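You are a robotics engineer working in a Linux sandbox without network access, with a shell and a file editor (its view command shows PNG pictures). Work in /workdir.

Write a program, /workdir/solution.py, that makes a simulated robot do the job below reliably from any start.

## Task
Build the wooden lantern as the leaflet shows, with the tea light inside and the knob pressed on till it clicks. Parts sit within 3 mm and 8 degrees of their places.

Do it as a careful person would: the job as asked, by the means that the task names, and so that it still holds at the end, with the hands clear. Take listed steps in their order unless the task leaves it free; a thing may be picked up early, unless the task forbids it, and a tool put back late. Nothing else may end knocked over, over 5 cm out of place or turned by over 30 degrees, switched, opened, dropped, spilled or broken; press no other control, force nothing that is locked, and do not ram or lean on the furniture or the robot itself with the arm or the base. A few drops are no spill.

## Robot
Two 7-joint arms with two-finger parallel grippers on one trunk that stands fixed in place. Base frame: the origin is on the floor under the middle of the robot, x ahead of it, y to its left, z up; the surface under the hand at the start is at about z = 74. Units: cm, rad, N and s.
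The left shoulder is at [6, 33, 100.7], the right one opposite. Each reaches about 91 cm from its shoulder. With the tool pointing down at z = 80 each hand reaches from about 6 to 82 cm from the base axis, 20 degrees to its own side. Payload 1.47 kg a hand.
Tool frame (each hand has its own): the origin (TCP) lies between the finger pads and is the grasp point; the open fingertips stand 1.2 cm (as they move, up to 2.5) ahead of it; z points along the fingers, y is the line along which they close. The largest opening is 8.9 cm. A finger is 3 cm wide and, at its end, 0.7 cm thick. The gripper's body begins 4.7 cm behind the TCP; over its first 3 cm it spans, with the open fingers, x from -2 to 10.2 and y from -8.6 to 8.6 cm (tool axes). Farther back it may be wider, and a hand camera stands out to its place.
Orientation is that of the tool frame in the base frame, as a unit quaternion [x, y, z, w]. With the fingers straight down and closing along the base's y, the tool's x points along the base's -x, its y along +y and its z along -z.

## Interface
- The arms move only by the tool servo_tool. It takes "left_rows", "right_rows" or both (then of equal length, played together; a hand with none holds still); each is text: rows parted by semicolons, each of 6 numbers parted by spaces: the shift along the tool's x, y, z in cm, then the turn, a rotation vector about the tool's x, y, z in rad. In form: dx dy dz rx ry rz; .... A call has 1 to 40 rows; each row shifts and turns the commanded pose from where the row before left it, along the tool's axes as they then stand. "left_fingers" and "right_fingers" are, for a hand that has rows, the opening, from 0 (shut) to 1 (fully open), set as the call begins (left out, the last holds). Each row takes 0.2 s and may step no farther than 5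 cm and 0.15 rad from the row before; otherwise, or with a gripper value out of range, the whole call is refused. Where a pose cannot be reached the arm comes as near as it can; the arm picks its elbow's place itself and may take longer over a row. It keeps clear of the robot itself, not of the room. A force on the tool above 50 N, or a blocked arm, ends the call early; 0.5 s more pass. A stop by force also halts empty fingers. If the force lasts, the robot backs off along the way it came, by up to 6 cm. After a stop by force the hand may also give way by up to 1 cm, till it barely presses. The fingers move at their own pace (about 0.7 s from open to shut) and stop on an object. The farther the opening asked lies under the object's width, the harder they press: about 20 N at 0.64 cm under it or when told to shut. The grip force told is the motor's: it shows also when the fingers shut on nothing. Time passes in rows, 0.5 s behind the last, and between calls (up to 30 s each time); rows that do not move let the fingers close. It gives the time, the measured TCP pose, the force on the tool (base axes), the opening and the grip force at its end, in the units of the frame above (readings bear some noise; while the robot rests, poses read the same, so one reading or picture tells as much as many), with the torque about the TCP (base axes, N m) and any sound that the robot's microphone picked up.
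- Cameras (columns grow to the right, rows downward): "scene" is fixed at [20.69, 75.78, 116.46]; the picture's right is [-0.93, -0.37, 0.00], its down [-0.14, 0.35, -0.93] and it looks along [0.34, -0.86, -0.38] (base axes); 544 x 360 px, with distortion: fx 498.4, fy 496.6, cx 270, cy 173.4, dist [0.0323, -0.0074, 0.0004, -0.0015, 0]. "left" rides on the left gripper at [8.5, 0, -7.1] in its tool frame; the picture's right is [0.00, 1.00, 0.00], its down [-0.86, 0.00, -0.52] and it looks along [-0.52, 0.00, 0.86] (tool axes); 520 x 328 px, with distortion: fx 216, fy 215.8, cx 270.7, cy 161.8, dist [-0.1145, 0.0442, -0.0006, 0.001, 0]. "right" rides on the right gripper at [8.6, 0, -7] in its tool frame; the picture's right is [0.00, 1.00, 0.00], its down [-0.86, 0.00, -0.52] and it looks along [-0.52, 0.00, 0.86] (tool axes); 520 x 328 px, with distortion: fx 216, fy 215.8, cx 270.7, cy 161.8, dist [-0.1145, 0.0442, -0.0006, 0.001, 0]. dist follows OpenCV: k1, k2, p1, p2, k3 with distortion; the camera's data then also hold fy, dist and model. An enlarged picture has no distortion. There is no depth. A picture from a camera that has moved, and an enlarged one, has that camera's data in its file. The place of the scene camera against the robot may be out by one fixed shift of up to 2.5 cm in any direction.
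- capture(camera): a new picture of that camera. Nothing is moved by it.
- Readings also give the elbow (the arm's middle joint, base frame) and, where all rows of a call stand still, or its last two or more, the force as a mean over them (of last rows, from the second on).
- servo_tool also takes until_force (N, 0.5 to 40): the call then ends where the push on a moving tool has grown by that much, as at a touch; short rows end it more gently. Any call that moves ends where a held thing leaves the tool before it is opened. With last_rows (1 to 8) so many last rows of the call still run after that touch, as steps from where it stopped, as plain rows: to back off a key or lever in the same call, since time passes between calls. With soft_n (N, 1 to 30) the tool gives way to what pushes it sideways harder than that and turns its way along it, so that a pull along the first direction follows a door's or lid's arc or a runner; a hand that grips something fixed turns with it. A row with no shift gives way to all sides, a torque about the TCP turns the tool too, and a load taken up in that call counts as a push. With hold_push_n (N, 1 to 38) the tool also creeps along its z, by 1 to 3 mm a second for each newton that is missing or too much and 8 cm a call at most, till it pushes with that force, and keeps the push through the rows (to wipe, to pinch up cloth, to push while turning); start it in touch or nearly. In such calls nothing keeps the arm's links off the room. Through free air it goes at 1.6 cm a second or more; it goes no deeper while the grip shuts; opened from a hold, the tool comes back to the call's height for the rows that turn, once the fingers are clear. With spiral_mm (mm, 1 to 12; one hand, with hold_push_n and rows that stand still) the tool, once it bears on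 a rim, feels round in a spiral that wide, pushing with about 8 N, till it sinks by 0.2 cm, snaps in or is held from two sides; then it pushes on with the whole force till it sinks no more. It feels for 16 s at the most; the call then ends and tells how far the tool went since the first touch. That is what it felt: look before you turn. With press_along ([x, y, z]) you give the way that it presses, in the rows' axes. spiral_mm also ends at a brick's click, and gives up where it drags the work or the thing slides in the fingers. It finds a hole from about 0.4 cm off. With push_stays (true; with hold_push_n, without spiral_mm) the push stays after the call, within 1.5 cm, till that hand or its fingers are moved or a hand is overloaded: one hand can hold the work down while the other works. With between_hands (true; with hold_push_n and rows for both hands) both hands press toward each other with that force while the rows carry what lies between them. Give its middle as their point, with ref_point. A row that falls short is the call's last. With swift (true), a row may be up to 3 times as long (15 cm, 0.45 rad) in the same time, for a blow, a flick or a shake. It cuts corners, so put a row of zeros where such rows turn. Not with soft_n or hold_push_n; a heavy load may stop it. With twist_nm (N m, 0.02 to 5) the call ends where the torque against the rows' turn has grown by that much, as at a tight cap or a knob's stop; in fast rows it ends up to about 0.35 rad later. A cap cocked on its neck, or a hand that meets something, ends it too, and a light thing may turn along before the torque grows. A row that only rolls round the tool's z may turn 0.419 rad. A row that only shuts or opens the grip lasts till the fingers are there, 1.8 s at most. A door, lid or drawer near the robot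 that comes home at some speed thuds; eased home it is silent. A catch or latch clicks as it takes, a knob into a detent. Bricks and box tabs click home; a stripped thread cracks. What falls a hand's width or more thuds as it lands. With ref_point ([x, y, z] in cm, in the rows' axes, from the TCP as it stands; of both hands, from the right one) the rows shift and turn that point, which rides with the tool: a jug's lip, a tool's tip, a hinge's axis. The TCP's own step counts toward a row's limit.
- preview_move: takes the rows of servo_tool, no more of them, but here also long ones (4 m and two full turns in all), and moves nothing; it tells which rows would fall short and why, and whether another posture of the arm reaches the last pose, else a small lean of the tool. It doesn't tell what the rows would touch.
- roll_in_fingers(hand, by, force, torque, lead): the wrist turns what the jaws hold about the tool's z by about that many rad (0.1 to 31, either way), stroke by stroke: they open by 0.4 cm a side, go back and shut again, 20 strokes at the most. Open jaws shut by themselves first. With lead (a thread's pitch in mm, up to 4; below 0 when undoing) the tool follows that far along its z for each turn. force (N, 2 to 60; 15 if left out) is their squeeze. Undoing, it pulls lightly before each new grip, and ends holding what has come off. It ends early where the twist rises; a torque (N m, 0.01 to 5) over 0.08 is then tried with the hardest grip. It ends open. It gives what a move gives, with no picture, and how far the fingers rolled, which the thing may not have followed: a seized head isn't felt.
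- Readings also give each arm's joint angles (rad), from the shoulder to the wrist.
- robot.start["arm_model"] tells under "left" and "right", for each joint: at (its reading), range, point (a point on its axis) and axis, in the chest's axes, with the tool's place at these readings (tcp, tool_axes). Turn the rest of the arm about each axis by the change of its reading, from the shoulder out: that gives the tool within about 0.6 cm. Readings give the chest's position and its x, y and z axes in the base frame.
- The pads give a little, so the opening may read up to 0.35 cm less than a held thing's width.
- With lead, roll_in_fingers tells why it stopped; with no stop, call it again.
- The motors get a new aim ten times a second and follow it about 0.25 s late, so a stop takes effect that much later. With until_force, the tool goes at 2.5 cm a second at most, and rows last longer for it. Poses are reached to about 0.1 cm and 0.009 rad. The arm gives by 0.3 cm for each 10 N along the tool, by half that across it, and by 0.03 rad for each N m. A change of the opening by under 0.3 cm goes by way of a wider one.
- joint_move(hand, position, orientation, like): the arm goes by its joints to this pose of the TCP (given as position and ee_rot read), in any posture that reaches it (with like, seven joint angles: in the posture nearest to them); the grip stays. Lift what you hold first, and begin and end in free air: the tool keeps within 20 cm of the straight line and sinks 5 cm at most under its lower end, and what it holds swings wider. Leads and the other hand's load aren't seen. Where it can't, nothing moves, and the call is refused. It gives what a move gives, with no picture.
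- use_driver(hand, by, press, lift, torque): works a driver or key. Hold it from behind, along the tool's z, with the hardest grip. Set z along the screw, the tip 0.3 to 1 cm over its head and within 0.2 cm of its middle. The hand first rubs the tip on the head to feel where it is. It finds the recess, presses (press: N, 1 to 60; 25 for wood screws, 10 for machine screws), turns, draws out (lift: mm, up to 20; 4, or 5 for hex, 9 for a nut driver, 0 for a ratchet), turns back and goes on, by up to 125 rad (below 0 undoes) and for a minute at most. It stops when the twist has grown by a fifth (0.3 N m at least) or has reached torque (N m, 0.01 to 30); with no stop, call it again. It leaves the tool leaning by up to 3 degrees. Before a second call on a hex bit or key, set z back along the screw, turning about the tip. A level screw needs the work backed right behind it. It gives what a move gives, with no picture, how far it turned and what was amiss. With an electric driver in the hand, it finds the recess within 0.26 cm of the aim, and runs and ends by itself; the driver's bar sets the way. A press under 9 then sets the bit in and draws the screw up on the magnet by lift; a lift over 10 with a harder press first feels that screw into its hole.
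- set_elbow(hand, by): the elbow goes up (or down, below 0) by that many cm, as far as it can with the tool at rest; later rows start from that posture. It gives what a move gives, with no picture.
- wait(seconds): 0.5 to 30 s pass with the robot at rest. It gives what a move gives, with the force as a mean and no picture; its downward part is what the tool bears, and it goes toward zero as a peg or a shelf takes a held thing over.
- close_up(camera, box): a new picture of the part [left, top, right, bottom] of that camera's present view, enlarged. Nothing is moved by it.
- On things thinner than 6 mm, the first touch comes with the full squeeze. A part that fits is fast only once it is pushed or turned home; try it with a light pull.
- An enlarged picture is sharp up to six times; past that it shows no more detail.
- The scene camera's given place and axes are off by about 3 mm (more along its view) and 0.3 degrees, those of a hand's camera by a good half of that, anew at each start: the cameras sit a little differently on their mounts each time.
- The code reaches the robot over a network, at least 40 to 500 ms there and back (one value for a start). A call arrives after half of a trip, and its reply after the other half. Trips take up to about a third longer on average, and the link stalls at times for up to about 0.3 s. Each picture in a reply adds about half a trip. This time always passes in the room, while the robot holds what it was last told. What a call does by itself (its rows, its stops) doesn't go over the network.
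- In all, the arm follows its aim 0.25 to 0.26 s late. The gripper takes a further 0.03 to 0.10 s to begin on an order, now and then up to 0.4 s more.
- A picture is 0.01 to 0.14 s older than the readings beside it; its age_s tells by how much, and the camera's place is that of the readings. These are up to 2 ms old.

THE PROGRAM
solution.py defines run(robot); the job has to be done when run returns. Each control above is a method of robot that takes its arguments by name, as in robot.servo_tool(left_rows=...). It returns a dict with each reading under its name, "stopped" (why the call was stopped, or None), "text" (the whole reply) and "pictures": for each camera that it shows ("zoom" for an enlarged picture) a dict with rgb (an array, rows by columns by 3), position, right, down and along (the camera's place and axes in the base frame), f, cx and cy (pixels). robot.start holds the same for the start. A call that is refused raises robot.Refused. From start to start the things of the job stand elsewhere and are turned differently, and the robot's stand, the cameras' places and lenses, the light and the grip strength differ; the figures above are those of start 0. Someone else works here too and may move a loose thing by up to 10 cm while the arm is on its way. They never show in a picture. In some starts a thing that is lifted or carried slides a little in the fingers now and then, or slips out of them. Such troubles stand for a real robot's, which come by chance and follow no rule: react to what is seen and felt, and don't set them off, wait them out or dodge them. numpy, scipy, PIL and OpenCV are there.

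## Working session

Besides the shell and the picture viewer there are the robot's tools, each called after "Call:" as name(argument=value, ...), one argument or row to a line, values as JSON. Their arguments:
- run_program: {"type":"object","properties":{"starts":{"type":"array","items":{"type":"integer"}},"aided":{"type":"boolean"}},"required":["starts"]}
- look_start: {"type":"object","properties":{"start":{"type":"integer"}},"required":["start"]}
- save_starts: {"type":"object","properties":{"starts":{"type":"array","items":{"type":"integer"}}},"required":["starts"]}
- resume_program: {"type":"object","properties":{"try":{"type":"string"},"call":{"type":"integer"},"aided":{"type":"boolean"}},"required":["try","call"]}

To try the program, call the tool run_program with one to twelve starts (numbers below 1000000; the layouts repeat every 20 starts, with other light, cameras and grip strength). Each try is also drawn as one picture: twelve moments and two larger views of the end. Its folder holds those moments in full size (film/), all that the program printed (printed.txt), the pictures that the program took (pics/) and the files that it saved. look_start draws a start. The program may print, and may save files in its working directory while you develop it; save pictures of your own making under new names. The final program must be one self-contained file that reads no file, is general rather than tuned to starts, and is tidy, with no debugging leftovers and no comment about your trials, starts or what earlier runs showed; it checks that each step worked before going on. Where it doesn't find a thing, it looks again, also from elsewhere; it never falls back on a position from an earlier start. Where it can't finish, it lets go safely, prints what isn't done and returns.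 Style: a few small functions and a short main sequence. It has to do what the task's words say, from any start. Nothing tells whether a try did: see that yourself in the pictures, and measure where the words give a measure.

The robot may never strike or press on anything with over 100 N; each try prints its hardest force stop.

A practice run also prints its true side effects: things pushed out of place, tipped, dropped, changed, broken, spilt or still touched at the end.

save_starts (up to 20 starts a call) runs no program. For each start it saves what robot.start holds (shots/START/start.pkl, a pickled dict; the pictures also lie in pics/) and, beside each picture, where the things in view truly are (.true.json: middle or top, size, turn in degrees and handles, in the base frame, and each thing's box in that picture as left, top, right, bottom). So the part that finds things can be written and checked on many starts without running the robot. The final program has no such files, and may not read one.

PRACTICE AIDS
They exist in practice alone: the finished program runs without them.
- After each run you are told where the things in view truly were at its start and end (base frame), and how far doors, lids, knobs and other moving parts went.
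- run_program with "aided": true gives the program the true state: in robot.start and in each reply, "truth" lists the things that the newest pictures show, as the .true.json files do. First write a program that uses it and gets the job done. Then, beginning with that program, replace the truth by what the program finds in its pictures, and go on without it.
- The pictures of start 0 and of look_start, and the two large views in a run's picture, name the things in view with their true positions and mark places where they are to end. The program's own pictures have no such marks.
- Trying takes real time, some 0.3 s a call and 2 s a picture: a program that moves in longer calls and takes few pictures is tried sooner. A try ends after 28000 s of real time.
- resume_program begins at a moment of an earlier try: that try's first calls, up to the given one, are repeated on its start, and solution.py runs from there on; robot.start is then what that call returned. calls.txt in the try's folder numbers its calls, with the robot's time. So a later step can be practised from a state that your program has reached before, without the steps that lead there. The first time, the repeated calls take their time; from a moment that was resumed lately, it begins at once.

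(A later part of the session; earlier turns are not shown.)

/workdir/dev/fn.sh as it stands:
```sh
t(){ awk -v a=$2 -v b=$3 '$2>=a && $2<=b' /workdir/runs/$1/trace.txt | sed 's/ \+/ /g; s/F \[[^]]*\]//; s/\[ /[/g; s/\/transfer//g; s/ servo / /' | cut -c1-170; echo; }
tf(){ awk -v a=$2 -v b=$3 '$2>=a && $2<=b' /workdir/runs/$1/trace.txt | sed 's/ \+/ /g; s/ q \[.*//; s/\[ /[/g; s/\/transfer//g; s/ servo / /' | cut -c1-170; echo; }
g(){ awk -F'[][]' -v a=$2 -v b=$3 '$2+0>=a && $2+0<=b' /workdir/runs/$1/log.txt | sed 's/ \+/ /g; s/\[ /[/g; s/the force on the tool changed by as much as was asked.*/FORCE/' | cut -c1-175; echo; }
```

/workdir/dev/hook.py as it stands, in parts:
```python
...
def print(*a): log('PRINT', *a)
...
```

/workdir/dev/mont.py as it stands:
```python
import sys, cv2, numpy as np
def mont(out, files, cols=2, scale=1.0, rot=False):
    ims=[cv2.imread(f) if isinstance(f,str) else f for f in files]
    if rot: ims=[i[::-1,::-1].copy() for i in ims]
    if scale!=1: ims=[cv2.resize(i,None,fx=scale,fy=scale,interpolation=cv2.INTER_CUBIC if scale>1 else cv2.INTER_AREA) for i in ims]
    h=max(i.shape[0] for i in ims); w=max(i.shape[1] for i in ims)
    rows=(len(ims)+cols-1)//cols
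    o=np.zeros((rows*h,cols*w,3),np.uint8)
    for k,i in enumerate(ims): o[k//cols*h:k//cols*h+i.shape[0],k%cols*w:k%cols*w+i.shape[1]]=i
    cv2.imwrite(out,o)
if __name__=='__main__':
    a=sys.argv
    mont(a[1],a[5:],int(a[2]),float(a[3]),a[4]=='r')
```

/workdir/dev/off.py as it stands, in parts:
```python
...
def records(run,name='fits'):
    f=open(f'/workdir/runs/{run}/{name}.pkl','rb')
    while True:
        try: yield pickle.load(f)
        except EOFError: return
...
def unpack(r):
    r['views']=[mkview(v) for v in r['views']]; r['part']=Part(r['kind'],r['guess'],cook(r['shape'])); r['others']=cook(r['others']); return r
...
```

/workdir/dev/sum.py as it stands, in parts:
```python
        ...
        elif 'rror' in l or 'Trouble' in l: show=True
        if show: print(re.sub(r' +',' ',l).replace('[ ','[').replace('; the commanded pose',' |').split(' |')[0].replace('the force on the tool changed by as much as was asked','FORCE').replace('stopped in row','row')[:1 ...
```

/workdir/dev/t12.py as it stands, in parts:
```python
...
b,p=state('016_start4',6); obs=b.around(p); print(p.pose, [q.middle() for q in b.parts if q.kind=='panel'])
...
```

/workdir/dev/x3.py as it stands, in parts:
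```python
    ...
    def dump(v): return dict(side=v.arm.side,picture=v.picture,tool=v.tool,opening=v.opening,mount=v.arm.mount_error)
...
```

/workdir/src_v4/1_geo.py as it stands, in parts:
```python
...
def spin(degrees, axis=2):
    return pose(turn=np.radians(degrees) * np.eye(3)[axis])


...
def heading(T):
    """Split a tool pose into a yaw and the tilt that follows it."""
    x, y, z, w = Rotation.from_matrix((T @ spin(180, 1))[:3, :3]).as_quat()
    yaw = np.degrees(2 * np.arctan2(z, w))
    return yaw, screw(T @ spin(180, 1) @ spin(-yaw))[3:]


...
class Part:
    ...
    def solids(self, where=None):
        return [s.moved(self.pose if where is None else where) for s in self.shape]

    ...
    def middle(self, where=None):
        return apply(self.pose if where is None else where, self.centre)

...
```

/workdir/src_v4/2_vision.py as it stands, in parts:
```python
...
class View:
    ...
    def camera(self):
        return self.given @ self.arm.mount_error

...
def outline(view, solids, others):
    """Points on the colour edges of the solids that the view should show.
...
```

```bash
cd /workdir && . dev/fn.sh && g 023_start44 750 2100 | grep -v " identify \w* . s=" | grep -v "take_aim base . s=0.[6-9]" | grep -v "examine base . s=0.[7-9]" | sed 's/stopped in //; s/ of [0-9]* first.*//; s/fit#//' | cut -c1-150 | head -120
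```

```text
[755] SOUND thud 346 cross/travel/enter
[755] DROP panel [50.74 9.21 95.78]
[759] PRINT Trying again: the panel slipped out of the fingers
[764] 60 call 353 examine panel l s=0.11 d=[0.84 0.69 -0.09] [-5.5 0.3 -11.9] at [51.6 9.93 95.69] tilt 6 err [0.4 -9.67 15.79] tyaw 1.0 ttilt 90
[787] identify panel near [50.76 9.24 95.78] s=0.47 at [51.75 19.73 81.61] z [0. -1. -0.02] err [0.55 0.13 1.71] tyaw 1.0 ttilt 90 cpu 5
[804] 62 call 372 examine panel l s=0.48 d=[-0.1 -0.49 0.24] [-6.4 1.7 0.9] at [51.65 19.24 81.85] tilt 85 err [0.45 -0.36 1.95] tyaw 1.0 ttilt 90
[844] identify panel near [51.2 15.4 74. ] s=0.85 at [51.28 19.76 79.84] z [-0.01 1. -0.01] err [0.08 0.16 -0.06] tyaw 1.0 ttilt 90 cpu 6
[861] 64 call 400 examine panel l s=0.74 d=[0.02 -0.12 -0.01] [-0.1 -1.1 0.7] at [51.3 19.64 79.83] tilt 90 err [0.1 0.04 -0.07] tyaw 1.0 ttilt 90
[870] PRINT Putting off: the panel is hard to take where it lies
[898] 66 call 409 examine panel l s=0.96 d=[0.06 0.18 -0.1 ] [-0.1 0.5 0.3] at [48.08 21.09 79.96] tilt 0 err [0.08 0.09 -0.14] tyaw -90.0 ttilt 0
[898] plan panel l w0.4 cost 8 seat pick [48 21 85] yaw 90 lean -0 [37 -16 0 44 -74] put [54 4 87] yaw 91 lean -0 [50 -31 0 54 -58] call 409
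[905] 67 call 412 take panel l s=0.95 d=[0.06 0.02 0. ] [0. 0. -0.1] at [48.14 21.11 79.96] tilt 0 err [0.14 0.11 -0.14] tyaw -90.0 ttilt 0
[914] stop 417 cross/travel/enter [48.98, 19.17, 96.26] [0.0, -1.2, 0.1] row 7 (left hand): the held thing left the tool; the commanded pose is now th
[917] PRINT Trying again: the panel slipped out of the fingers
[922] 68 call 423 examine panel l s=0.18 d=[0.93 -0.17 0.29] [7.5 -0.9 1.7] at [49.89 18.97 91.42] tilt 7 err [-1.31 -0.63 11.52] tyaw 1.0 ttilt 90
[939] identify panel near [48.97 19.14 91.13] s=0.85 at [43.08 21.13 76.49] z [-1. 0.01 -0.03] err [-0.02 0.13 -0.01] tyaw -91.0 ttilt 90 cpu 4
[956] 70 call 438 examine panel l s=0.99 d=[0.07 -0.02 -0.07] [0.5 1.7 -0.3] at [43.15 21.11 76.41] tilt 90 err [0.05 0.11 -0.09] tyaw -91.0 ttilt 90
[964] PRINT Putting off: the panel is hard to take where it lies
[991] 72 call 446 examine panel l s=0.97 d=[0.37 0.2 -0.14] [-0.2 4.5 0.3] at [52.39 21.12 79.93] tilt 4 err [0.09 0.12 -0.17] tyaw -90.0 ttilt 4
[991] plan panel l w0.4 cost 21 seat pick [53 21 85] yaw 90 lean -0 [44 -14 1 51 -77] put [54 4 87] yaw 91 lean -0 [50 -31 0 54 -58] call 446
[999] 73 call 449 take panel l s=0.93 d=[0.05 -0.04 -0. ] [0. -0.1 -0.2] at [52.44 21.08 79.93] tilt 4 err [0.14 0.08 -0.17] tyaw -90.0 ttilt 4
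[1001] stop 450 take/transfer/transfer [52.97, 21.07, 87.16] [0.6, 0.1, 0.3] row 6 (left hand): FORCE
[1004] PRINT Trying again: the hand met something on its way to the panel
[1009] 74 call 456 examine panel l s=0.97 d=[-0.04 0.02 0.16] [0.2 0.4 0.1] at [52.4 21.1 80.09] tilt 5 err [0.1 0.1 -0.01] tyaw -90.0 ttilt 4
[1018] plan panel l w0.4 cost 17 seat pick [53 21 85] yaw -90 lean -0 [44 -14 1 52 103] put [54 4 87] yaw 91 lean -0 [50 -31 0 54 -58] call 461
[1042] 76 call 464 take panel l s=0.96 d=[-0.07 0.08 -0. ] [0. -0.1 -0.1] at [52.33 21.18 80.09] tilt 5 err [0.03 0.18 -0.01] tyaw -90.0 ttilt 4
[1054] PRINT Trying again: the fingers did not close on the panel
[1065] 77 call 473 examine panel l s=0.93 d=[0.07 -0.09 -0.16] [-0.1 -0.1 0.4] at [52.4 21.08 79.94] tilt 5 err [0.1 0.08 -0.16] tyaw -90.0 ttilt 4
[1074] plan panel r w0.4 cost 48 seat pick [53 22 85] yaw 270 lean -15 [62 46 12 61 51] put [54 4 87] yaw -89 lean -15 [51 34 12 46 67] call 478
[1109] 79 call 483 take panel r s=1.00 d=[-0.16 -0.24 0. ] [0. -0.1 -0.5] at [52.24 20.84 79.94] tilt 4 err [-0.06 -0.16 -0.16] tyaw -90.0 ttilt 4
[1122] PRINT Trying again: the fingers did not close on the panel
[1136] 80 call 495 examine panel l s=0.93 d=[0.16 0.21 0.14] [0.1 0.2 0.3] at [52.4 21.06 80.08] tilt 5 err [0.1 0.06 -0.02] tyaw -90.0 ttilt 4
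[1145] plan panel r w0.4 cost 41 seat pick [53 22 85] yaw 90 lean 15 [61 45 12 61 -129] put [54 3 87] yaw -89 lean 15 [58 41 9 75 46] call 500
[1182] 82 call 505 take panel r s=0.92 d=[-0.11 -0.18 -0. ] [0. -0.1 -0.1] at [52.29 20.88 80.08] tilt 5 err [-0.01 -0.12 -0.02] tyaw -90.0 ttilt 4
[1195] PRINT Trying again: the fingers did not close on the panel
[1210] 83 call 518 examine panel l s=0.85 d=[0.12 0.14 -0.1 ] [-0.2 -0.1 0.1] at [52.4 21.02 79.98] tilt 4 err [0. 0.02 -0.12] tyaw -90.0 ttilt 4
[1218] PRINT Putting off: the panel is hard to take where it lies
[1249] 85 call 527 examine panel l s=0.68 d=[0.48 0.33 -0.59] [9.7 -1.4 -3. ] at [56.5 21.24 79.48] tilt 10 err [0.3 0.34 -0.62] tyaw -90.0 ttilt 2
[1249] plan panel l w0.4 cost 20 seat pick [56 21 85] yaw 87 lean 2 [45 -15 2 46 -76] put [54 4 87] yaw 91 lean -8 [48 -29 6 48 -65] call 527
[1258] 86 call 530 take panel l s=0.45 d=[-0.06 0.12 0. ] [-0. -0. -1.5] at [56.44 21.37 79.48] tilt 10 err [0.24 0.47 -0.62] tyaw -90.0 ttilt 2
[1261] PRINT Trying again: the panel is not where it was
[1268] 87 call 537 examine panel l s=0.81 d=[-0. -0.09 0.42] [-7.7 1.5 2.4] at [56.5 21.15 79.9 ] tilt 2 err [0.3 0.25 -0.2 ] tyaw -90.0 ttilt 2
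[1276] plan panel l w0.4 cost 7 seat pick [57 21 85] yaw 269 lean -2 [45 -14 2 49 105] put [54 4 87] yaw 91 lean -0 [50 -31 0 54 -58] call 542
[1296] 89 call 545 take panel l s=0.65 d=[-0.03 -0.19 0. ] [0. 0. 1.1] at [56.47 20.96 79.9 ] tilt 2 err [0.27 0.06 -0.2 ] tyaw -90.0 ttilt 2
[1312] 90 call 553 take_aim panel l s=1.00 d=[0.16 0.15 0.06] [1.2 0. -0.1] at [54.27 3.63 94.19] tilt 1 err [0.17 0.13 -0.11] tyaw 91.0 ttilt 2
[1336] 92 call 567 examine panel l s=0.97 d=[-0.03 -0.08 0.08] [-0.2 0.2 0.2] at [54.19 3.46 81.95] tilt 0 err [0.09 0.06 0.05] tyaw 91.0 ttilt 0
[1345] 94 call 572 examine panel l s=1.00 d=[0.02 -0. -0.07] [-0.4 0.2 0. ] at [43.17 21.11 76.42] tilt 90 err [0.07 0.11 -0.08] tyaw -91.0 ttilt 90
[1353] plan panel l w7.3 cost 90 rest pick [39 21 78] yaw 179 lean -0 [28 -20 0 26 19] put [36 38 77] yaw 90 lean 0 [23 10 0 24 -100] call 576
[1385] 96 call 579 take panel l s=0.97 d=[0.05 0.03 -0.03] [-0. -0. 0.1] at [43.21 21.14 76.46] tilt 90 err [0.11 0.14 -0.04] tyaw -91.0 ttilt 90
[1407] 97 call 592 examine panel l s=0.84 d=[0.05 0.21 -0.26] [-0.3 -0.7 -0.9] at [35.97 34.79 75.02] tilt 90 err [0.07 0.09 -0.08] tyaw 179.0 ttilt 9
[1415] plan panel l w7.3 cost 55 seat pick [36 39 77] yaw 89 lean -53 [35 38 32 68 -160] put [50 1 89] yaw -89 lean 38 [41 -26 39 41 81] call 596
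[1438] 99 call 599 take panel l s=1.00 d=[0.09 0.02 -0.02] [0. -0. -0.1] at [36.06 34.81 75.08] tilt 90 err [0.16 0.11 -0.02] tyaw 179.0 ttilt 90
[1447] stop 604 cross/travel/enter [42.45, 21.93, 88.81] [0.3, -0.7, 0.4] row 15 (left hand): the held thing left the tool; the commanded pose is now 
[1451] PRINT Trying again: the panel slipped out of the fingers
[1460] 100 call 610 examine panel l s=0.08 d=[0.66 -0.72 -0.54] [-1.4 -6.5 1.7] at [44.09 17.7 85.04] tilt 66 err [-7.71 -1.8 5.14] tyaw 0.0 ttilt 90
[1477] identify panel near [43.42 18.41 85.58] s=0.97 at [36.84 24.79 75.13] z [-0.29 0.96 -0.01] err [0.04 0.09 0.03] tyaw -163.0 ttilt 90 cpu 2
[1491] 102 call 625 examine panel l s=0.67 d=[-0.01 -0. -0.04] [-0.1 0.7 0.1] at [36.83 24.79 75.09] tilt 91 err [0.03 0.09 -0.01] tyaw -163.0 ttilt 9
[1498] plan panel l w7.3 cost 74 seat pick [36 27 77] yaw 107 lean -53 [24 20 59 54 -154] put [50 1 89] yaw -89 lean 38 [41 -26 39 41 80] call 629
[1534] 104 call 635 take panel l s=1.00 d=[0.17 0.02 -0.01] [-0. -0. -0.1] at [36.99 24.8 75.09] tilt 90 err [0.19 0.1 -0.01] tyaw -163.0 ttilt 90
[1553] 105 call 647 take_aim panel l s=0.98 d=[0.06 0.04 -0.15] [0.7 -0.2 0. ] at [50.09 -0.71 93.89] tilt 0 err [0.09 0.09 -0.01] tyaw 1.0 ttilt 0
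[1575] 107 call 658 examine panel l s=0.94 d=[-0.05 -0.11 -0.08] [-0.4 0.2 -0.1] at [49.93 -0.7 81.79] tilt 0 err [0.03 0.1 -0.11] tyaw 1.0 ttilt 0
[1584] 109 call 663 examine panel l s=0.94 d=[0.61 -0.02 0.02] [0.5 -9. -1. ] at [51.91 19.62 79.85] tilt 90 err [0.11 0.12 -0.05] tyaw 0.0 ttilt 90
[1593] plan panel l w0.4 cost 78 seat pick [52 25 80] yaw 93 lean -60 [44 13 47 73 -140] put [51 8 90] yaw 181 lean 30 [57 -24 9 94 22] call 668
[1625] 111 call 671 take panel l s=0.99 d=[0.08 -0.02 0. ] [-0. 0. -0.1] at [52. 19.61 79.85] tilt 90 err [0.2 0.11 -0.05] tyaw 0.0 ttilt 90
[1640] PRINT Trying again: the fingers did not close on the panel
[1647] 112 call 681 examine panel l s=0.87 d=[-0.1 0. 0.01] [0.2 -2.2 0.1] at [51.9 19.61 79.86] tilt 90 err [0.1 0.11 -0.04] tyaw 1.0 ttilt 90
[1655] plan panel l w0.4 cost 105 seat pick [52 24 84] yaw -88 lean 52 [43 10 44 68 46] put [46 8 91] yaw 181 lean -37 [31 -39 41 25 73] call 686
[1689] 114 call 689 take panel l s=0.88 d=[-0.06 0. 0. ] [0. 0. 0.4] at [51.83 19.61 79.86] tilt 90 err [0.03 0.11 -0.04] tyaw 1.0 ttilt 90
[1703] PRINT Trying again: the fingers did not close on the panel
[1713] 115 call 700 examine panel l s=0.82 d=[-0.3 -0.01 0.29] [-2.4 -0.9 0.8] at [51.53 19.6 80.16] tilt 92 err [0.03 0.1 0.26] tyaw -12.0 ttilt 90
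[1722] plan panel l w0.4 cost 157 rest pick [52 15 83] yaw -89 lean -15 [45 -27 12 55 128] put [54 -20 81] yaw 141 lean -12 [60 -36 43 59 -32] call 70
[1754] 117 call 708 take panel l s=0.99 d=[0.04 0.02 -0. ] [0. -0.1 -0.8] at [51.57 19.62 79.95] tilt 90 err [0.07 0.12 0.05] tyaw -12.0 ttilt 90
[1778] stop 719 set_down/transfer/transfer [54.11, -20.2, 80.62] [0.1, -0.2, 1.4] row 13 (left hand): FORCE
[1797] 118 call 728 examine panel r s=0.38 d=[-0.47 0.16 -0.57] [-2.9 1.8 0.4] at [55.47 -25.36 77.58] tilt 89 err [-0.53 -0.56 2.48] tyaw 45.0 ttilt 
[1812] identify panel near [55.94 -25.52 78.15] s=0.80 at [55.99 -24.86 75.03] z [0.71 -0.7 -0. ] err [-0.01 -0.06 -0.07] tyaw 45.0 ttilt 90 cpu 3
[1827] 120 call 742 examine panel r s=0.86 d=[0.01 0.01 0.23] [2.6 -2.7 0.1] at [56. -24.85 75.27] tilt 90 err [-0. -0.05 0.17] tyaw 45.0 ttilt 90
[1835] plan panel r w7.3 cost 109 rest pick [58 -26 77] yaw 135 lean 0 [44 7 0 36 -52] put [56 -23 77] yaw 270 lean 0 [43 11 0 36 79] call 746
[1870] 122 call 749 take panel r s=0.93 d=[-0.09 0.13 -0.02] [-0. -0. -0.1] at [55.91 -24.72 75.09] tilt 90 err [-0.09 0.08 -0.01] tyaw 45.0 ttilt 90
[1894] 123 call 762 examine panel r s=0.86 d=[-0.06 0.13 -0.1 ] [-0. -2.5 0.3] at [55.69 -25.44 75.06] tilt 90 err [-0.11 -0.04 -0.04] tyaw -180.0 tti
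[1902] plan panel r w7.3 cost 47 seat pick [56 -21 77] yaw 90 lean -45 [52 29 31 72 -142] put [50 6 91] yaw 91 lean 45 [43 31 48 41 -79] call 766
[1926] 125 call 769 take panel r s=1.00 d=[0.06 -0.01 -0.01] [-0. 0. -0.1] at [55.75 -25.45 75.1 ] tilt 90 err [-0.05 -0.05 -0. ] tyaw -180.0 ttilt 90
[1939] 126 call 776 take_aim panel r s=1.00 d=[-0.04 -0.01 -0.1 ] [-0.2 0.2 0. ] at [49.73 7.67 94.01] tilt 0 err [-0.07 -0.03 0.01] tyaw -180.0 ttilt
[1945] stop 780 enter/seat_load/transfer [49.76, 5.39, 96.77] [-1.1, -0.2, 1.8] row 8 (right hand): FORCE
[1947] 128 call 782 take_aim panel r s=0.99 d=[0.03 0.04 -0.01] [-0.1 0. 0. ] at [49.77 7.45 94.08] tilt 0 err [-0.03 0.05 -0.02] tyaw 179.0 ttilt 1
[1952] stop 785 enter/seat_load/transfer [49.77, 5.15, 96.79] [-0.4, 0.6, 0.9] row 8 (right hand): FORCE
[1953] 130 call 787 take_aim panel r s=1.00 d=[0. -0.01 0.01] [-0.1 0.1 0. ] at [49.84 7.41 94.16] tilt 0 err [0.04 0.01 -0.04] tyaw 179.0 ttilt 0
[1964] stop 797 enter/seat_load/transfer [49.72, 5.26, 96.78] [-0.5, -0.2, 1.2] row 9 (right hand): FORCE
[1966] 132 call 799 take_aim panel r s=0.99 d=[-0. -0.01 -0. ] [0. -0. 0.] at [49.8 7.45 94.08] tilt 0 err [0. 0.05 -0.02] tyaw 179.0 ttilt 1
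[1970] stop 802 enter/seat_load/transfer [49.83, 5.1, 96.82] [-0.8, 1.0, 0.9] row 7 (right hand): FORCE
[1972] 134 call 804 take_aim panel r s=0.94 d=[0.01 0. -0.02] [-0.5 -0. -0. ] at [49.88 7.19 94.12] tilt 1 err [-0.02 -0.01 0.02] tyaw 179.0 ttilt 0
[1980] stop 811 enter/seat_load/transfer [49.87, 5.27, 96.79] [-0.3, 0.9, 1.1] row 8 (right hand): FORCE
[1981] 136 call 813 take_aim panel r s=1.00 d=[-0.02 -0.01 0.01] [0.3 0. 0. ] at [49.91 7.34 94.22] tilt 0 err [0.01 0.04 0.02] tyaw 179.0 ttilt 1
[2012] 138 call 829 examine panel l s=0.94 d=[0.2 0.35 0.84] [-1. 4.1 0.1] at [49.98 7.77 82.72] tilt 4 err [0.08 0.17 -0.08] tyaw 179.0 ttilt 4
[2012] 139 call 829 examine base l s=0.28 d=[0.2 0.33 -0. ] [-0.1 -0.1 1.9] at [49.91 3.54 75.81] tilt 0 err [0.11 0.04 0.01] tyaw -89.0 ttilt 0
[2021] 140 call 834 examine base l s=0.53 d=[0.22 0.28 0.17] [-0.6 3.3 0.6] at [49.93 3.48 75.98] tilt 3 err [0.13 -0.02 0.18] tyaw -89.0 ttilt 0
[2055] identify base near [49.71 3.21 75.81] s=0.22 at [67.06 -15.2 79.09] z [0.79 0.27 -0.55] err [17.26 -18.7 3.29] tyaw -89.0 ttilt 0 cpu 35
```

```bash
cd /workdir && . dev/fn.sh && tf 023_start44 1040 1056; tf 023_start44 1622 1642;  tf 023_start44 1980 2003; grep -h "grip/take" runs/023_start45/trace.txt | sed 's/ \+/ /g; s/ q \[.*//' | awk '{printf "%s:%s ", $2, $(NF-1)}'
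```

```text
462 1040.4 l cross/travel/take [53.31, 21.19, 90.39] F [0.2, -0.4, -0.4] w 2.37 0.1
463 1041.5 l travel/take [53.25, 21.17, 89.58] F [-0.2, 0.1, 0.5] w 2.37 0.1
465 1044.3 l take [52.74, 21.22, 85.14] F [-0.2, -0.4, 0.1] w 2.37 0.0
466 1045.1 l settle/take [52.73, 21.22, 85.16] F [0.5, 0.5, 0.8] w 2.37 0.1
467 1050.8 l grip/take [52.6, 21.21, 85.19] F [-3.1, 0.5, 0.9] w 0.91 23.8
468 1051.9 l grip/let_go [52.77, 21.19, 85.2] F [0.2, 0.2, -0.3] w 2.08 0.0
469 1053.7 l let_go [53.24, 21.19, 90.2] F [-0.2, 0.2, 0.6] w 2.08 0.0

669 1623.4 l cross/travel/take [52.74, 24.53, 91.07] F [0.2, -0.1, 0.7] w 2.36 0.1
670 1625.4 l travel/take [52.77, 24.57, 87.87] F [0.2, 0.6, -0.3] w 2.36 0.1
672 1629.4 l take [52.22, 24.57, 80.37] F [1.1, 0.0, -0.6] w 2.36 0.2
673 1630.2 l settle/take [52.21, 24.57, 80.39] F [-0.3, -0.3, -0.4] w 2.36 0.0
674 1631.1 l settle/take [52.07, 24.6, 80.39] F [0.4, 0.2, 0.5] w 2.36 0.0
675 1636.8 l grip/take [52.15, 24.58, 80.45] F [2.4, 0.8, -0.9] w 0.78 23.8
676 1637.8 l grip/let_go [52.08, 24.54, 80.43] F [0.6, 0.4, -0.2] w 2.0 0.1
677 1639.7 l let_go [52.62, 24.52, 85.47] F [0.4, 0.1, 0.0] w 2.0 0.0

811 1980.1 r enter/seat_load [49.87, 5.27, 96.79] F [-0.3, 0.9, 1.1] w 7.21 23.6
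812 1981.3 r enter/seat_load [49.9, 5.16, 98.67] F [1.1, 0.1, -0.3] w 7.21 24.2
814 1983.0 r enter/seat_load [49.57, 5.22, 97.78] F [0.3, 0.4, -0.8] w 7.21 24.0
815 1984.1 r settle/enter/seat_load [49.58, 5.2, 97.06] F [-0.5, 0.4, -0.9] w 7.21 23.7
816 1985.0 r settle/enter/seat_load [49.47, 5.28, 97.03] F [0.1, 0.0, 0.5] w 7.21 24.1
817 1985.8 r settle/enter/seat_load [49.56, 5.18, 97.02] F [0.7, 0.3, -0.1] w 7.21 24.3
818 1986.7 r settle/enter/seat_load [49.61, 5.26, 97.02] F [0.4, 0.3, -0.1] w 7.21 23.3
819 1989.8 r enter/seat_load [49.6, 5.24, 95.84] F [0.7, -0.5, 0.5] w 7.21 23.7
820 1993.0 r lower/seat_load [49.65, 5.21, 90.72] F [0.7, 0.1, -0.8] w 7.21 23.7
821 1994.5 r grip/let_go [49.64, 5.21, 90.72] F [-0.8, -0.1, 0.6] w 8.37 0.1
822 1996.3 r let_go [49.56, 5.22, 95.82] F [-0.1, 0.3, 0.2] w 8.37 0.1
823 1997.8 r rise/park/use [49.7, 5.2, 104.8] F [0.1, -0.5, -0.4] w 8.37 0.1
824 2001.3 joint r swing/park/use [33.98, -40.05, 110.0] F [0.0, 0.2, -0.6] w 8.37 0.0

133.6:3.66 176.6:1.8 227.9:1.81 300.3:1.8 362.7:1.79 454.5:1.8 581.6:0.39 707.2:0.42 760.3:0.39 907.4:1.39 973.3:1.22 1038.1:1.05 1107.0:0.96 1177.4:0.91 1240.3:0.81 1297.4:0.8 1350.3:0.82 1418.5:0.8 1491.2:0.79 1547.9:0.75 1600.7:0.76 1675.4:0.76 1747.3:0.75 1819.1:0.8 1882.7:0.8 1942.5:0.78 2011.2:0.79 2079.3:0.83 2149.3:0.81 2216.8:0.39 2310.0:7.21 2365.5:7.25 2463.4:0.77 2536.3:0.79 2604.3:0.79 2662.0:0.8 2726.7:0.8 2792.4:0.79 2869.8:0.79 2947.4:0.81 3020.9:0.77 3088.5:0.81 3182.5:0.81 3243.3:0.8 3319.6:0.8 3386.3:0.83 3447.9:0.81 3527.3:0.83 3600.1:0.78 3664.6:0.82 3736.1:0.82 3810.0:0.83 3886.7:0.44 
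```

```bash
cd /workdir && . dev/fn.sh && g 023_start45 586 1150 | grep -v " identify \w* . s=" | grep -v "take_aim base . s=0.[6-9]" | grep -v "examine base . s=0.[7-9]" | sed 's/stopped in //; s/ of [0-9]* first.*//; s/fit#//' | cut -c1-150 | head -40; grep -E "plan |PRINT" runs/023_start45/log.txt | awk -F'[][]' '$2>1150' | sed 's/ \+/ /g; s/\[ /[/g; s/ yaw [-0-9]* lean/ l/g; s/\[[-0-9 ]* [-0-9]* [-0-9]* [-0-9]* [-0-9]*\]//g; s/PRINT //; s/Trying again: the//; s/ call.*//' | cut -c1-100 | head -60
```

```text
[586] DROP panel [38.99 16.05 90.78]
[590] PRINT Trying again: the panel slipped out of the fingers
[596] 59 call 327 examine panel l s=0.03 d=[-0.44 0.08 0.21] [-1.3 -4. 6.3] at [38.54 16.16 90.99] tilt 4 err [-2.86 0.06 9.89] tyaw -90.0 ttilt 25
[613] identify panel near [38.98 16.08 90.78] s=0.83 at [41.24 16.28 80.88] z [0.45 -0.01 0.89] err [-0.16 0.18 -0.22] tyaw -90.0 ttilt 25 cpu 4
[630] 61 call 342 examine panel l s=0.91 d=[0.19 -0.02 0.25] [-0.7 -1.5 0.2] at [41.43 16.26 81.13] tilt 25 err [0.03 0.16 0.03] tyaw -90.0 ttilt 25
[639] PRINT Putting off: the panel is hard to take where it lies
[676] PRINT Putting off: the panel is hard to take where it lies
[676] 63 call 351 examine panel l s=0.97 d=[-0.13 -0.14 -0.03] [-0.2 4.4 0.1] at [43.29 16.13 80.04] tilt 4 err [-0.01 0.13 -0.06] tyaw -90.0 ttilt 4
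[690] 64 call 356 examine panel l s=0.96 d=[-0.46 -0.07 -0.1 ] [-0.2 0.4 0.1] at [46.95 16.19 79.97] tilt 0 err [-0.05 0.09 -0.13] tyaw -90.0 ttilt 0
[690] plan panel l w0.4 cost 17 seat pick [47 16 85] yaw 90 lean -0 [38 -22 0 44 -68] put [49 -1 87] yaw 90 lean -0 [49 -39 0 53 -51] call 356
[699] 65 call 359 take panel l s=0.95 d=[0.02 0.06 -0. ] [-0. -0.1 -0. ] at [46.97 16.25 79.97] tilt 0 err [-0.03 0.15 -0.13] tyaw -90.0 ttilt 0
[715] 66 call 369 take_aim panel l s=1.00 d=[-0.02 -0.03 0.02] [-0.2 -0.1 -0. ] at [48.92 -1.47 94.24] tilt 0 err [0.02 0.23 -0.16] tyaw -90.0 ttilt 0
[738] 68 call 381 examine panel l s=0.99 d=[-0.03 -0.08 0.01] [0.6 0.2 -0.2] at [49.04 -1.43 81.89] tilt 1 err [-0.06 0.17 -0.01] tyaw -90.0 ttilt 0
[748] 70 call 386 examine panel l s=1.00 d=[-0.44 -0.14 -0.13] [-0.2 -0. 0.1] at [50.97 16.12 79.94] tilt 0 err [-0.03 0.12 -0.16] tyaw -90.0 ttilt 0
[748] plan panel l w0.4 cost 3 seat pick [51 16 85] yaw 90 lean -0 [41 -21 0 45 -70] put [45 -6 87] yaw 180 lean -0 [48 -45 0 53 45] call 386
[754] 71 call 389 take panel l s=0.99 d=[0.04 0.09 0. ] [-0. -0.1 -0.3] at [51.01 16.21 79.94] tilt 0 err [0.01 0.21 -0.16] tyaw -90.0 ttilt 0
[766] DROP panel [49.22 9.89 92.65]
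[771] PRINT Trying again: the panel slipped out of the fingers
[777] 72 call 403 examine panel l s=0.02 d=[-0.23 0.12 -0.01] [-7. 6.6 5.2] at [49.01 10.02 92.66] tilt 10 err [5.71 -5.98 12.56] tyaw -90.0 ttilt 4
[794] identify panel near [49.24 9.91 92.67] s=0.81 at [51. 2.17 78.37] z [0.15 -0.99 0.01] err [-0.1 0.07 -0.13] tyaw 8.0 ttilt 90 cpu 6
[813] 74 call 419 examine panel l s=0.98 d=[0.05 0.06 0.06] [0.8 -1.3 0.1] at [51.05 2.23 78.43] tilt 90 err [-0.05 0.13 -0.07] tyaw 8.0 ttilt 90
[822] PRINT Putting off: the panel is hard to take where it lies
[853] 76 call 427 examine panel l s=0.93 d=[0. -0. 0.02] [0. 0.1 0. ] at [41.43 16.26 81.15] tilt 25 err [0.03 0.16 0.05] tyaw -90.0 ttilt 25
[862] plan panel l w0.4 cost 47 seat pick [44 16 86] yaw 270 lean 0 [45 -19 7 74 105] put [41 -1 87] yaw 90 lean -0 [43 -45 0 49 -45] call 432
[896] 78 call 435 take panel l s=0.96 d=[-0.08 0.16 -0. ] [-0. 0. 0.1] at [41.36 16.42 81.15] tilt 25 err [-0.04 0.32 0.05] tyaw -90.0 ttilt 25
[911] PRINT Trying again: the fingers did not close on the panel
[921] 79 call 446 examine panel l s=0.99 d=[0.32 -0.15 -0.09] [0.1 -3.5 -0.1] at [41.68 16.27 81.05] tilt 22 err [-0.02 0.17 -0.15] tyaw -90.0 ttilt 2
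[930] plan panel l w0.4 cost 27 seat pick [44 16 86] yaw 90 lean -0 [44 -20 6 70 -74] put [41 -1 87] yaw 90 lean -0 [43 -45 0 49 -45] call 451
[962] 81 call 454 take panel l s=0.99 d=[-0.04 0.02 0. ] [-0. -0.1 0.4] at [41.64 16.29 81.05] tilt 21 err [-0.06 0.19 -0.15] tyaw -90.0 ttilt 21
[977] PRINT Trying again: the fingers did not close on the panel
[983] 82 call 465 examine panel l s=0.99 d=[0.47 -0.04 0.13] [-0. -4.9 -0.3] at [42.11 16.25 81.19] tilt 17 err [0.01 0.15 -0.11] tyaw -90.0 ttilt 17
[992] plan panel r w0.4 cost 34 seat pick [44 16 86] yaw 269 lean -7 [57 47 14 69 49] put [41 -1 87] yaw 270 lean -7 [39 40 6 41 55] call 470
[1027] 84 call 475 take panel r s=0.97 d=[0.01 -0.26 0. ] [0. 0. 0.1] at [42.12 15.99 81.19] tilt 17 err [0.02 -0.11 -0.11] tyaw -90.0 ttilt 17
[1042] PRINT Trying again: the fingers did not close on the panel
[1055] 85 call 488 examine panel l s=0.99 d=[0.19 0.15 0.05] [0.6 -3.2 -0.1] at [42.31 16.14 81.23] tilt 13 err [0.01 0.14 -0.17] tyaw -90.0 ttilt 14
[1064] plan panel r w0.4 cost 27 seat pick [44 16 86] yaw 90 lean 1 [59 49 8 74 -135] put [41 -1 87] yaw 270 lean 0 [41 42 0 48 47] call 493
[1097] 87 call 498 take panel r s=0.96 d=[0.02 -0.09 -0. ] [-0. 0. 0.1] at [42.33 16.06 81.23] tilt 13 err [0.03 0.06 -0.17] tyaw -90.0 ttilt 14
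[1110] PRINT Trying again: the fingers did not close on the panel
[1126] 88 call 510 examine panel l s=0.99 d=[0.13 0.08 0.03] [0.1 -2.2 -0.1] at [42.46 16.14 81.27] tilt 11 err [-0.04 0.14 -0.13] tyaw -90.0 ttilt 11
[1135] plan panel l w0.4 cost 48 seat pick [43 16 86] yaw 267 lean -30 [46 -35 15 77 131] put [41 -1 90] yaw 90 lean -30 [35 -37 30 34 -83] call 515
[1181]  fingers did not close on the panel
[1200] plan panel l w0.4 cost 46 seat pick [43 17 86] l 28  put [41 -1 90] l 30 
[1244]  fingers did not close on the panel
[1263] plan panel l w0.4 cost 45 seat pick [43 17 86] l -36  put [41 -1 90] l -38 
[1300]  fingers did not close on the panel
[1316] plan panel l w0.4 cost 50 seat pick [43 18 86] l 31  put [41 -3 90] l 30 
[1353]  fingers did not close on the panel
[1369] plan panel r w0.4 cost 55 seat pick [43 18 86] l 31  put [41 -3 90] l 30 
[1422]  fingers did not close on the panel
[1445] plan panel r w0.4 cost 53 seat pick [43 16 87] l -38  put [41 -1 90] l -37 
[1494]  fingers did not close on the panel
[1515] plan panel l w0.4 cost 51 seat pick [44 16 85] l 0  put [41 -1 87] l -0 
[1551]  fingers did not close on the panel
[1566] plan panel l w0.4 cost 48 seat pick [44 16 85] l 0  put [41 -1 87] l -0 
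[1604]  fingers did not close on the panel
[1623] plan panel r w0.4 cost 51 seat pick [44 16 85] l -0  put [41 -1 87] l 0 
[1678]  fingers did not close on the panel
[1701] plan panel r w0.4 cost 52 seat pick [44 16 85] l 0  put [41 -1 87] l 0 
[1750]  fingers did not close on the panel
[1774] plan panel l w0.4 cost 79 seat pick [44 16 85] l 37  put [41 -1 90] l 38 
[1822]  fingers did not close on the panel
[1841] plan panel l w0.4 cost 81 seat pick [44 16 85] l -45  put [41 -1 90] l -45 
[1886]  fingers did not close on the panel
[1902] plan panel l w0.4 cost 81 seat pick [44 16 85] l -37  put [41 -1 90] l -38 
[1946]  fingers did not close on the panel
[1965] plan panel r w0.4 cost 82 seat pick [44 16 85] l -37  put [41 -1 90] l -37 
[2014]  fingers did not close on the panel
[2036] plan panel l w0.4 cost 88 seat pick [44 19 85] l 30  put [41 -4 90] l 30 
[2082]  fingers did not close on the panel
[2097] plan panel r w0.4 cost 92 seat pick [44 19 85] l 30  put [41 -4 90] l 30 
[2152]  fingers did not close on the panel
[2181] plan panel r w0.4 cost 169 rest pick [50 7 82] l 7  put [52 -30 81] l 6 
[2280] plan panel r w7.3 cost 98 rest pick [44 -31 77] l 0  put [48 -26 77] l 0 
[2338] plan panel r w7.3 cost 37 seat pick [48 -27 77] l -45  put [45 -8 89] l 45 
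[2423] plan panel l w0.4 cost 63 seat pick [43 19 87] l -9  put [48 3 90] l -7 
[2466]  fingers did not close on the panel
[2486] plan panel r w0.4 cost 64 seat pick [43 13 87] l 15  put [42 3 90] l 15 
[2540]  fingers did not close on the panel
[2562] plan panel l w0.4 cost 65 seat pick [43 13 86] l 1  put [48 3 90] l 0 
[2607]  fingers did not close on the panel
[2622] plan panel l w0.4 cost 66 seat pick [43 13 86] l 6  put [42 3 90] l 8 
[2665]  fingers did not close on the panel
[2684] plan panel l w0.4 cost 70 seat pick [43 20 86] l -20  put [41 3 91] l -22 
[2730]  fingers did not close on the panel
[2745] plan panel r w0.4 cost 71 seat pick [43 13 86] l -7  put [48 3 90] l -7 
[2796]  fingers did not close on the panel
[2821] plan panel r w0.4 cost 72 seat pick [43 20 86] l -1  put [48 3 90] l 0 
[2873]  fingers did not close on the panel
[2894] plan panel r w0.4 cost 75 seat pick [43 12 86] l -23  put [41 3 91] l -22 
[2950]  fingers did not close on the panel
[2974] plan panel l w0.4 cost 73 seat pick [43 20 86] l 44  put [41 3 91] l 45 
[3024]  fingers did not close on the panel
[3043] plan panel l w0.4 cost 83 seat pick [43 14 87] l -37  put [47 3 90] l -37 
[3092]  fingers did not close on the panel
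[3140] plan panel l w0.4 cost 65 seat pick [42 13 86] l 7  put [48 3 91] l 8 
[3186]  fingers did not close on the panel
[3200] plan panel l w0.4 cost 99 seat pick [42 13 87] l -22  put [42 3 91] l -22 
[3246]  fingers did not close on the panel
[3266] plan panel r w0.4 cost 103 seat pick [42 13 87] l -22  put [42 3 91] l -22 
[3323]  fingers did not close on the panel
```

```bash
cd /workdir && . dev/fn.sh && g 023_start44 1570 1985 | grep "base" | cut -c1-150; cd dev; cat show.py | head -30; python3 show.py a 023_start44:127 023_start44:137
```

```text
[1575] fit#108 call 658 examine base l s=0.81 d=[0.08 -0.09 -0.01] [-0. 0.2 -0.6] at [49.97 3.52 75.79] tilt 0 err [0.07 0.02 -0.01] tyaw -89.0 ttilt 
[1593] fit#110 call 668 examine base l s=0.80 d=[0.04 -0.01 -0.01] [0. -0. -0.] at [50. 3.51 75.78] tilt 0 err [0.1 0.01 -0.02] tyaw -89.0 ttilt 0 of 
[1655] fit#113 call 686 examine base l s=0.78 d=[-0.1 0.01 -0.08] [0.1 0.1 0.2] at [49.9 3.52 75.73] tilt 0 err [0.1 0.02 -0.07] tyaw -89.0 ttilt 0 of
[1722] fit#116 call 705 examine base l s=0.81 d=[0.03 0.01 -0.05] [0. 0.1 -0. ] at [49.93 3.53 75.75] tilt 0 err [0.13 0.03 -0.05] tyaw -89.0 ttilt 0 
[1835] fit#121 call 746 examine base r s=0.81 d=[-0.16 -0.09 0. ] [0.1 0. -0. ] at [49.77 3.44 75.81] tilt 0 err [-0.03 -0.06 0.01] tyaw -89.0 ttilt 0
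[1902] fit#124 call 766 examine base r s=0.84 d=[-0.01 0.02 0. ] [-0.1 0. -0.3] at [49.76 3.46 75.81] tilt 0 err [-0.04 -0.04 0.01] tyaw -89.0 ttilt 0
[1939] fit#127 call 776 take_aim base r s=0.64 d=[-0.04 -0.19 0. ] [-0. -0. -1.1] at [49.72 3.27 75.81] tilt 0 err [-0.08 -0.23 0.01] tyaw -89.0 ttilt
[1947] fit#129 call 782 take_aim base r s=0.69 d=[0. -0.05 0. ] [-0. 0. -0.3] at [49.72 3.23 75.81] tilt 0 err [-0.08 -0.27 0.01] tyaw -89.0 ttilt 0
[1953] fit#131 call 787 take_aim base r s=0.71 d=[-0. -0.02 0. ] [-0. 0. -0.1] at [49.72 3.21 75.81] tilt 0 err [-0.08 -0.29 0.01] tyaw -89.0 ttilt 0
[1966] fit#133 call 799 take_aim base r s=0.68 d=[-0.01 -0.02 0. ] [-0. 0. 0.] at [49.72 3.19 75.81] tilt 0 err [-0.08 -0.31 0.01] tyaw -89.0 ttilt 0
[1972] fit#135 call 804 take_aim base r s=0.65 d=[0.01 0.03 0. ] [-0. 0. 0.2] at [49.73 3.22 75.81] tilt 0 err [-0.07 -0.28 0.01] tyaw -89.0 ttilt 0
[1981] fit#137 call 813 take_aim base r s=0.66 d=[-0.02 -0.01 0. ] [-0. 0. -0.1] at [49.71 3.21 75.81] tilt 0 err [-0.09 -0.29 0.01] tyaw -89.0 ttilt 
# usage: show.py out run:fit[:view] ...
from off import *
ims=[]
for a in sys.argv[2:]:
    a=a.split(':'); r=rec(a[0],int(a[1]))
    for v in r['views'] if len(a)<3 else [r['views'][int(a[2])]]:
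        im=draw(v,r['part'].solids(r['where']),r['others']); ims.append(cv2.resize(im,(520,328),interpolation=cv2.INTER_AREA))
while len(ims)%2: ims.append(ims[0]*0)
cv2.imwrite('/workdir/v/'+sys.argv[1]+'.png',np.vstack([np.hstack(ims[i:i+2]) for i in range(0,len(ims),2)]))
```

View /workdir/v/a.png

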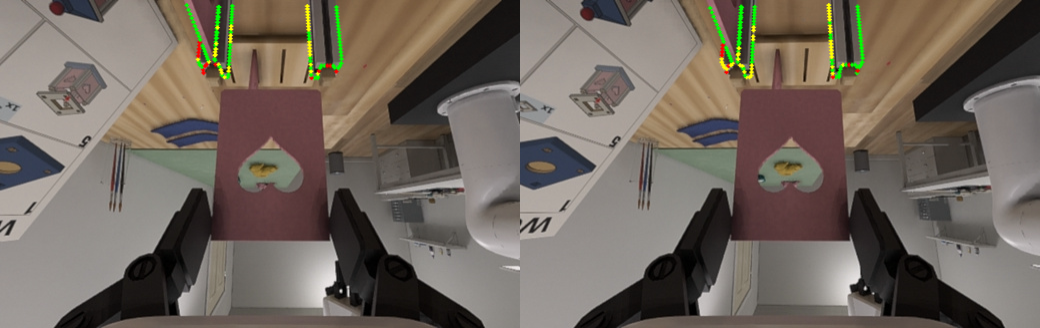

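```bash
cd /workdir/dev && cat > t28.py <<'E'
# take_aim: error of panel-vs-lantern across the groove, by lean; first picture of each entry
from off import *
import os
rows=[]
for run in sorted(os.listdir('../runs')):
    if run[:3] not in('018','019','020','021','022','023'): continue
    prev=None; last=None
    for j,r in enumerate(records(run)):
        if r['name']=='take_aim' and r['kind']=='base' and prev and prev['name']=='take_aim' and prev['kind']=='panel' and last=='take' and r['truth'] and prev['truth']:
            tool=r['views'][0]['tool']; lean=-np.degrees((spin(-heading(tool)[0])[:3,:3]@heading(tool)[1])[1])
            tb=np.array(r['truth'][0]['centre']); p=Part('panel',prev['where']); tp=min(prev['truth'],key=lambda t:norm(p.middle()-t['centre']))['centre']
            ep=(p.middle()-tp); A=prev['where'][:3,:2]; e1=(r['where'][:3,3]-tb-ep)@A; e0=(r['guess'][:3,3]-tb-ep)@A
            u=unpack(dict(r)); pts,n,i,o=outline(u['views'][0],u['part'].solids(r['where']),u['others'])
            if norm(e0)<0.7 and norm(ep[:2])<0.7: rows.append((lean,(i=='blue').sum(),len(i),*e0,*e1)); 
            if lean>25: print(run[2:],j,round(lean),(i=='blue').sum(),len(i),'prior',e0,'fit',e1)
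        if r['name']!='take_aim': last=r['name']
        elif r['kind']=='base': last='aim'
        prev=r
R=np.array(rows)
for lo,hi in((-90,-25),(-25,-5),(-5,5),(5,25),(25,90)):
    m=(R[:,0]>lo)&(R[:,0]<=hi); print(lo,hi,m.sum(),'blue',np.median(R[m,1]),'rms prior',np.sqrt((R[m,3:5]**2).mean(0)),'fit',np.sqrt((R[m,5:7]**2).mean(0)))
E
python3 t28.py
```

```text
0_start14 95 37 5 349 prior [-0.07 -0.1 ] fit [-0.05 -0.15]
1_start40 66 45 12 290 prior [-0.33  0.11] fit [-0.05 -0.11]
1_start40 88 38 10 190 prior [-0.09  0.04] fit [-0.13 -0.19]
1_start40 125 37 4 335 prior [-0.03 -0.3 ] fit [ 0.1  -0.01]
1_start41 75 37 6 369 prior [0.02 0.1 ] fit [ 0.03 -0.2 ]
1_start42 61 52 1 293 prior [-0.55 -0.04] fit [-0.06 -0.1 ]
1_start45 72 45 0 103 prior [0.14 0.07] fit [-0.06 -0.1 ]
1_start46 81 45 0 297 prior [-0.02 -0.23] fit [ 0.09 -0.15]
1_start46 97 45 0 349 prior [ 0.03 -0.11] fit [ 0.05 -0.13]
2_start70 72 37 7 382 prior [-0.04 -0.07] fit [-0.03 -0.15]
3_start41 80 37 2 350 prior [-0.04 -0.02] fit [-0.04 -0.05]
3_start44 106 38 15 234 prior [-0.    0.08] fit [ 0.1  -0.01]
3_start44 127 45 0 146 prior [ 0.04 -0.01] fit [-0.01 -0.2 ]
3_start45 148 45 12 288 prior [0.01 0.03] fit [ 0.05 -0.05]
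3_start48 78 45 0 347 prior [ 0.01 -0.03] fit [ 0.02 -0.08]
3_start49 75 60 0 111 prior [ 0.05 -0.03] fit [ 0.07 -0.09]
3_start49 87 45 0 356 prior [-0.02 -0.01] fit [ 0.01 -0.09]
3_start51 77 30 49 347 prior [-0.01 -0.03] fit [ 0.06 -0.07]
-90 -25 6 blue 51.5 rms prior [0.09 0.14] fit [0.11 0.09]
-25 -5 21 blue 80.0 rms prior [0.12 0.17] fit [0.06 0.06]
-5 5 78 blue 83.5 rms prior [0.12 0.1 ] fit [0.11 0.06]
5 25 2 blue 76.0 rms prior [0.17 0.08] fit [0.03 0.03]
25 90 18 blue 3.0 rms prior [0.16 0.11] fit [0.06 0.12]
```

```bash
cd /workdir/dev && cat > t29.py <<'E'
from off import *
L=[('020_start14',95),('021_start40',66),('021_start40',88),('021_start40',125),('021_start41',75),('021_start42',61),('021_start45',72),('021_start46',81),('021_start46',97),('022_start70',72),('023_start41',80),('023_start44',106),('023_start44',127),('023_start45',148),('023_start48',78),('023_start49',75),('023_start49',87),('023_start51',77)]
out=[]
for run,j in L:
    R=[r for i,r in enumerate(records(run)) if i in(j-1,j)]; out.append(R)
pickle.dump(out,open('obl.pkl','wb'))
for (run,j),(a,b) in zip(L,out):
    p=Part('panel',a['where']); tp=min(a['truth'],key=lambda t:norm(p.middle()-t['centre']))['centre']; u=unpack(dict(b)); v=u['views'][0]
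    d=v.camera[:3,2]*(1,1,0); d/=norm(d)
    print(run,j,'away: panel %.2f lantern %.2f'%((p.middle()-tp)@d,(b['where'][:3,3]-b['truth'][0]['centre'])@d),'z panel %.2f base %.2f'%((p.middle()-tp)[2],b['where'][2,3]-74.9),'y.d %.0f'%(a['where'][:3,1]@d))
E
python3 t29.py; python3 show.py a 021_start41:75 021_start40:88 021_start46:81 022_start70:72
```

```text
020_start14 95 away: panel 0.04 lantern -0.11 z panel -0.02 base 0.04 y.d 1
021_start40 66 away: panel -0.12 lantern -0.23 z panel -0.02 base -0.08 y.d 1
021_start40 88 away: panel -0.09 lantern -0.29 z panel -0.02 base -0.02 y.d 1
021_start40 125 away: panel 0.15 lantern 0.12 z panel -0.06 base -0.03 y.d 1
021_start41 75 away: panel 0.01 lantern -0.20 z panel 0.06 base 0.06 y.d 1
021_start42 61 away: panel -0.01 lantern -0.11 z panel 0.06 base 0.03 y.d 1
021_start45 72 away: panel -0.01 lantern -0.12 z panel -0.06 base 0.06 y.d 1
021_start46 81 away: panel 0.18 lantern 0.02 z panel -0.04 base 0.03 y.d 1
021_start46 97 away: panel 0.04 lantern -0.11 z panel -0.09 base -0.05 y.d 1
022_start70 72 away: panel 0.24 lantern 0.08 z panel -0.14 base -0.00 y.d 1
023_start41 80 away: panel -0.01 lantern -0.06 z panel 0.03 base 0.01 y.d 1
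023_start44 106 away: panel -0.09 lantern -0.11 z panel -0.01 base 0.00 y.d 1
023_start44 127 away: panel -0.03 lantern -0.23 z panel 0.01 base 0.01 y.d 1
023_start45 148 away: panel 0.00 lantern -0.06 z panel -0.00 base -0.00 y.d 1
023_start48 78 away: panel 0.01 lantern -0.08 z panel -0.03 base -0.00 y.d 1
023_start49 75 away: panel -0.07 lantern -0.16 z panel -0.01 base 0.01 y.d 1
023_start49 87 away: panel 0.02 lantern -0.07 z panel -0.06 base 0.02 y.d 1
023_start51 77 away: panel 0.05 lantern -0.02 z panel -0.04 base 0.01 y.d 1
```

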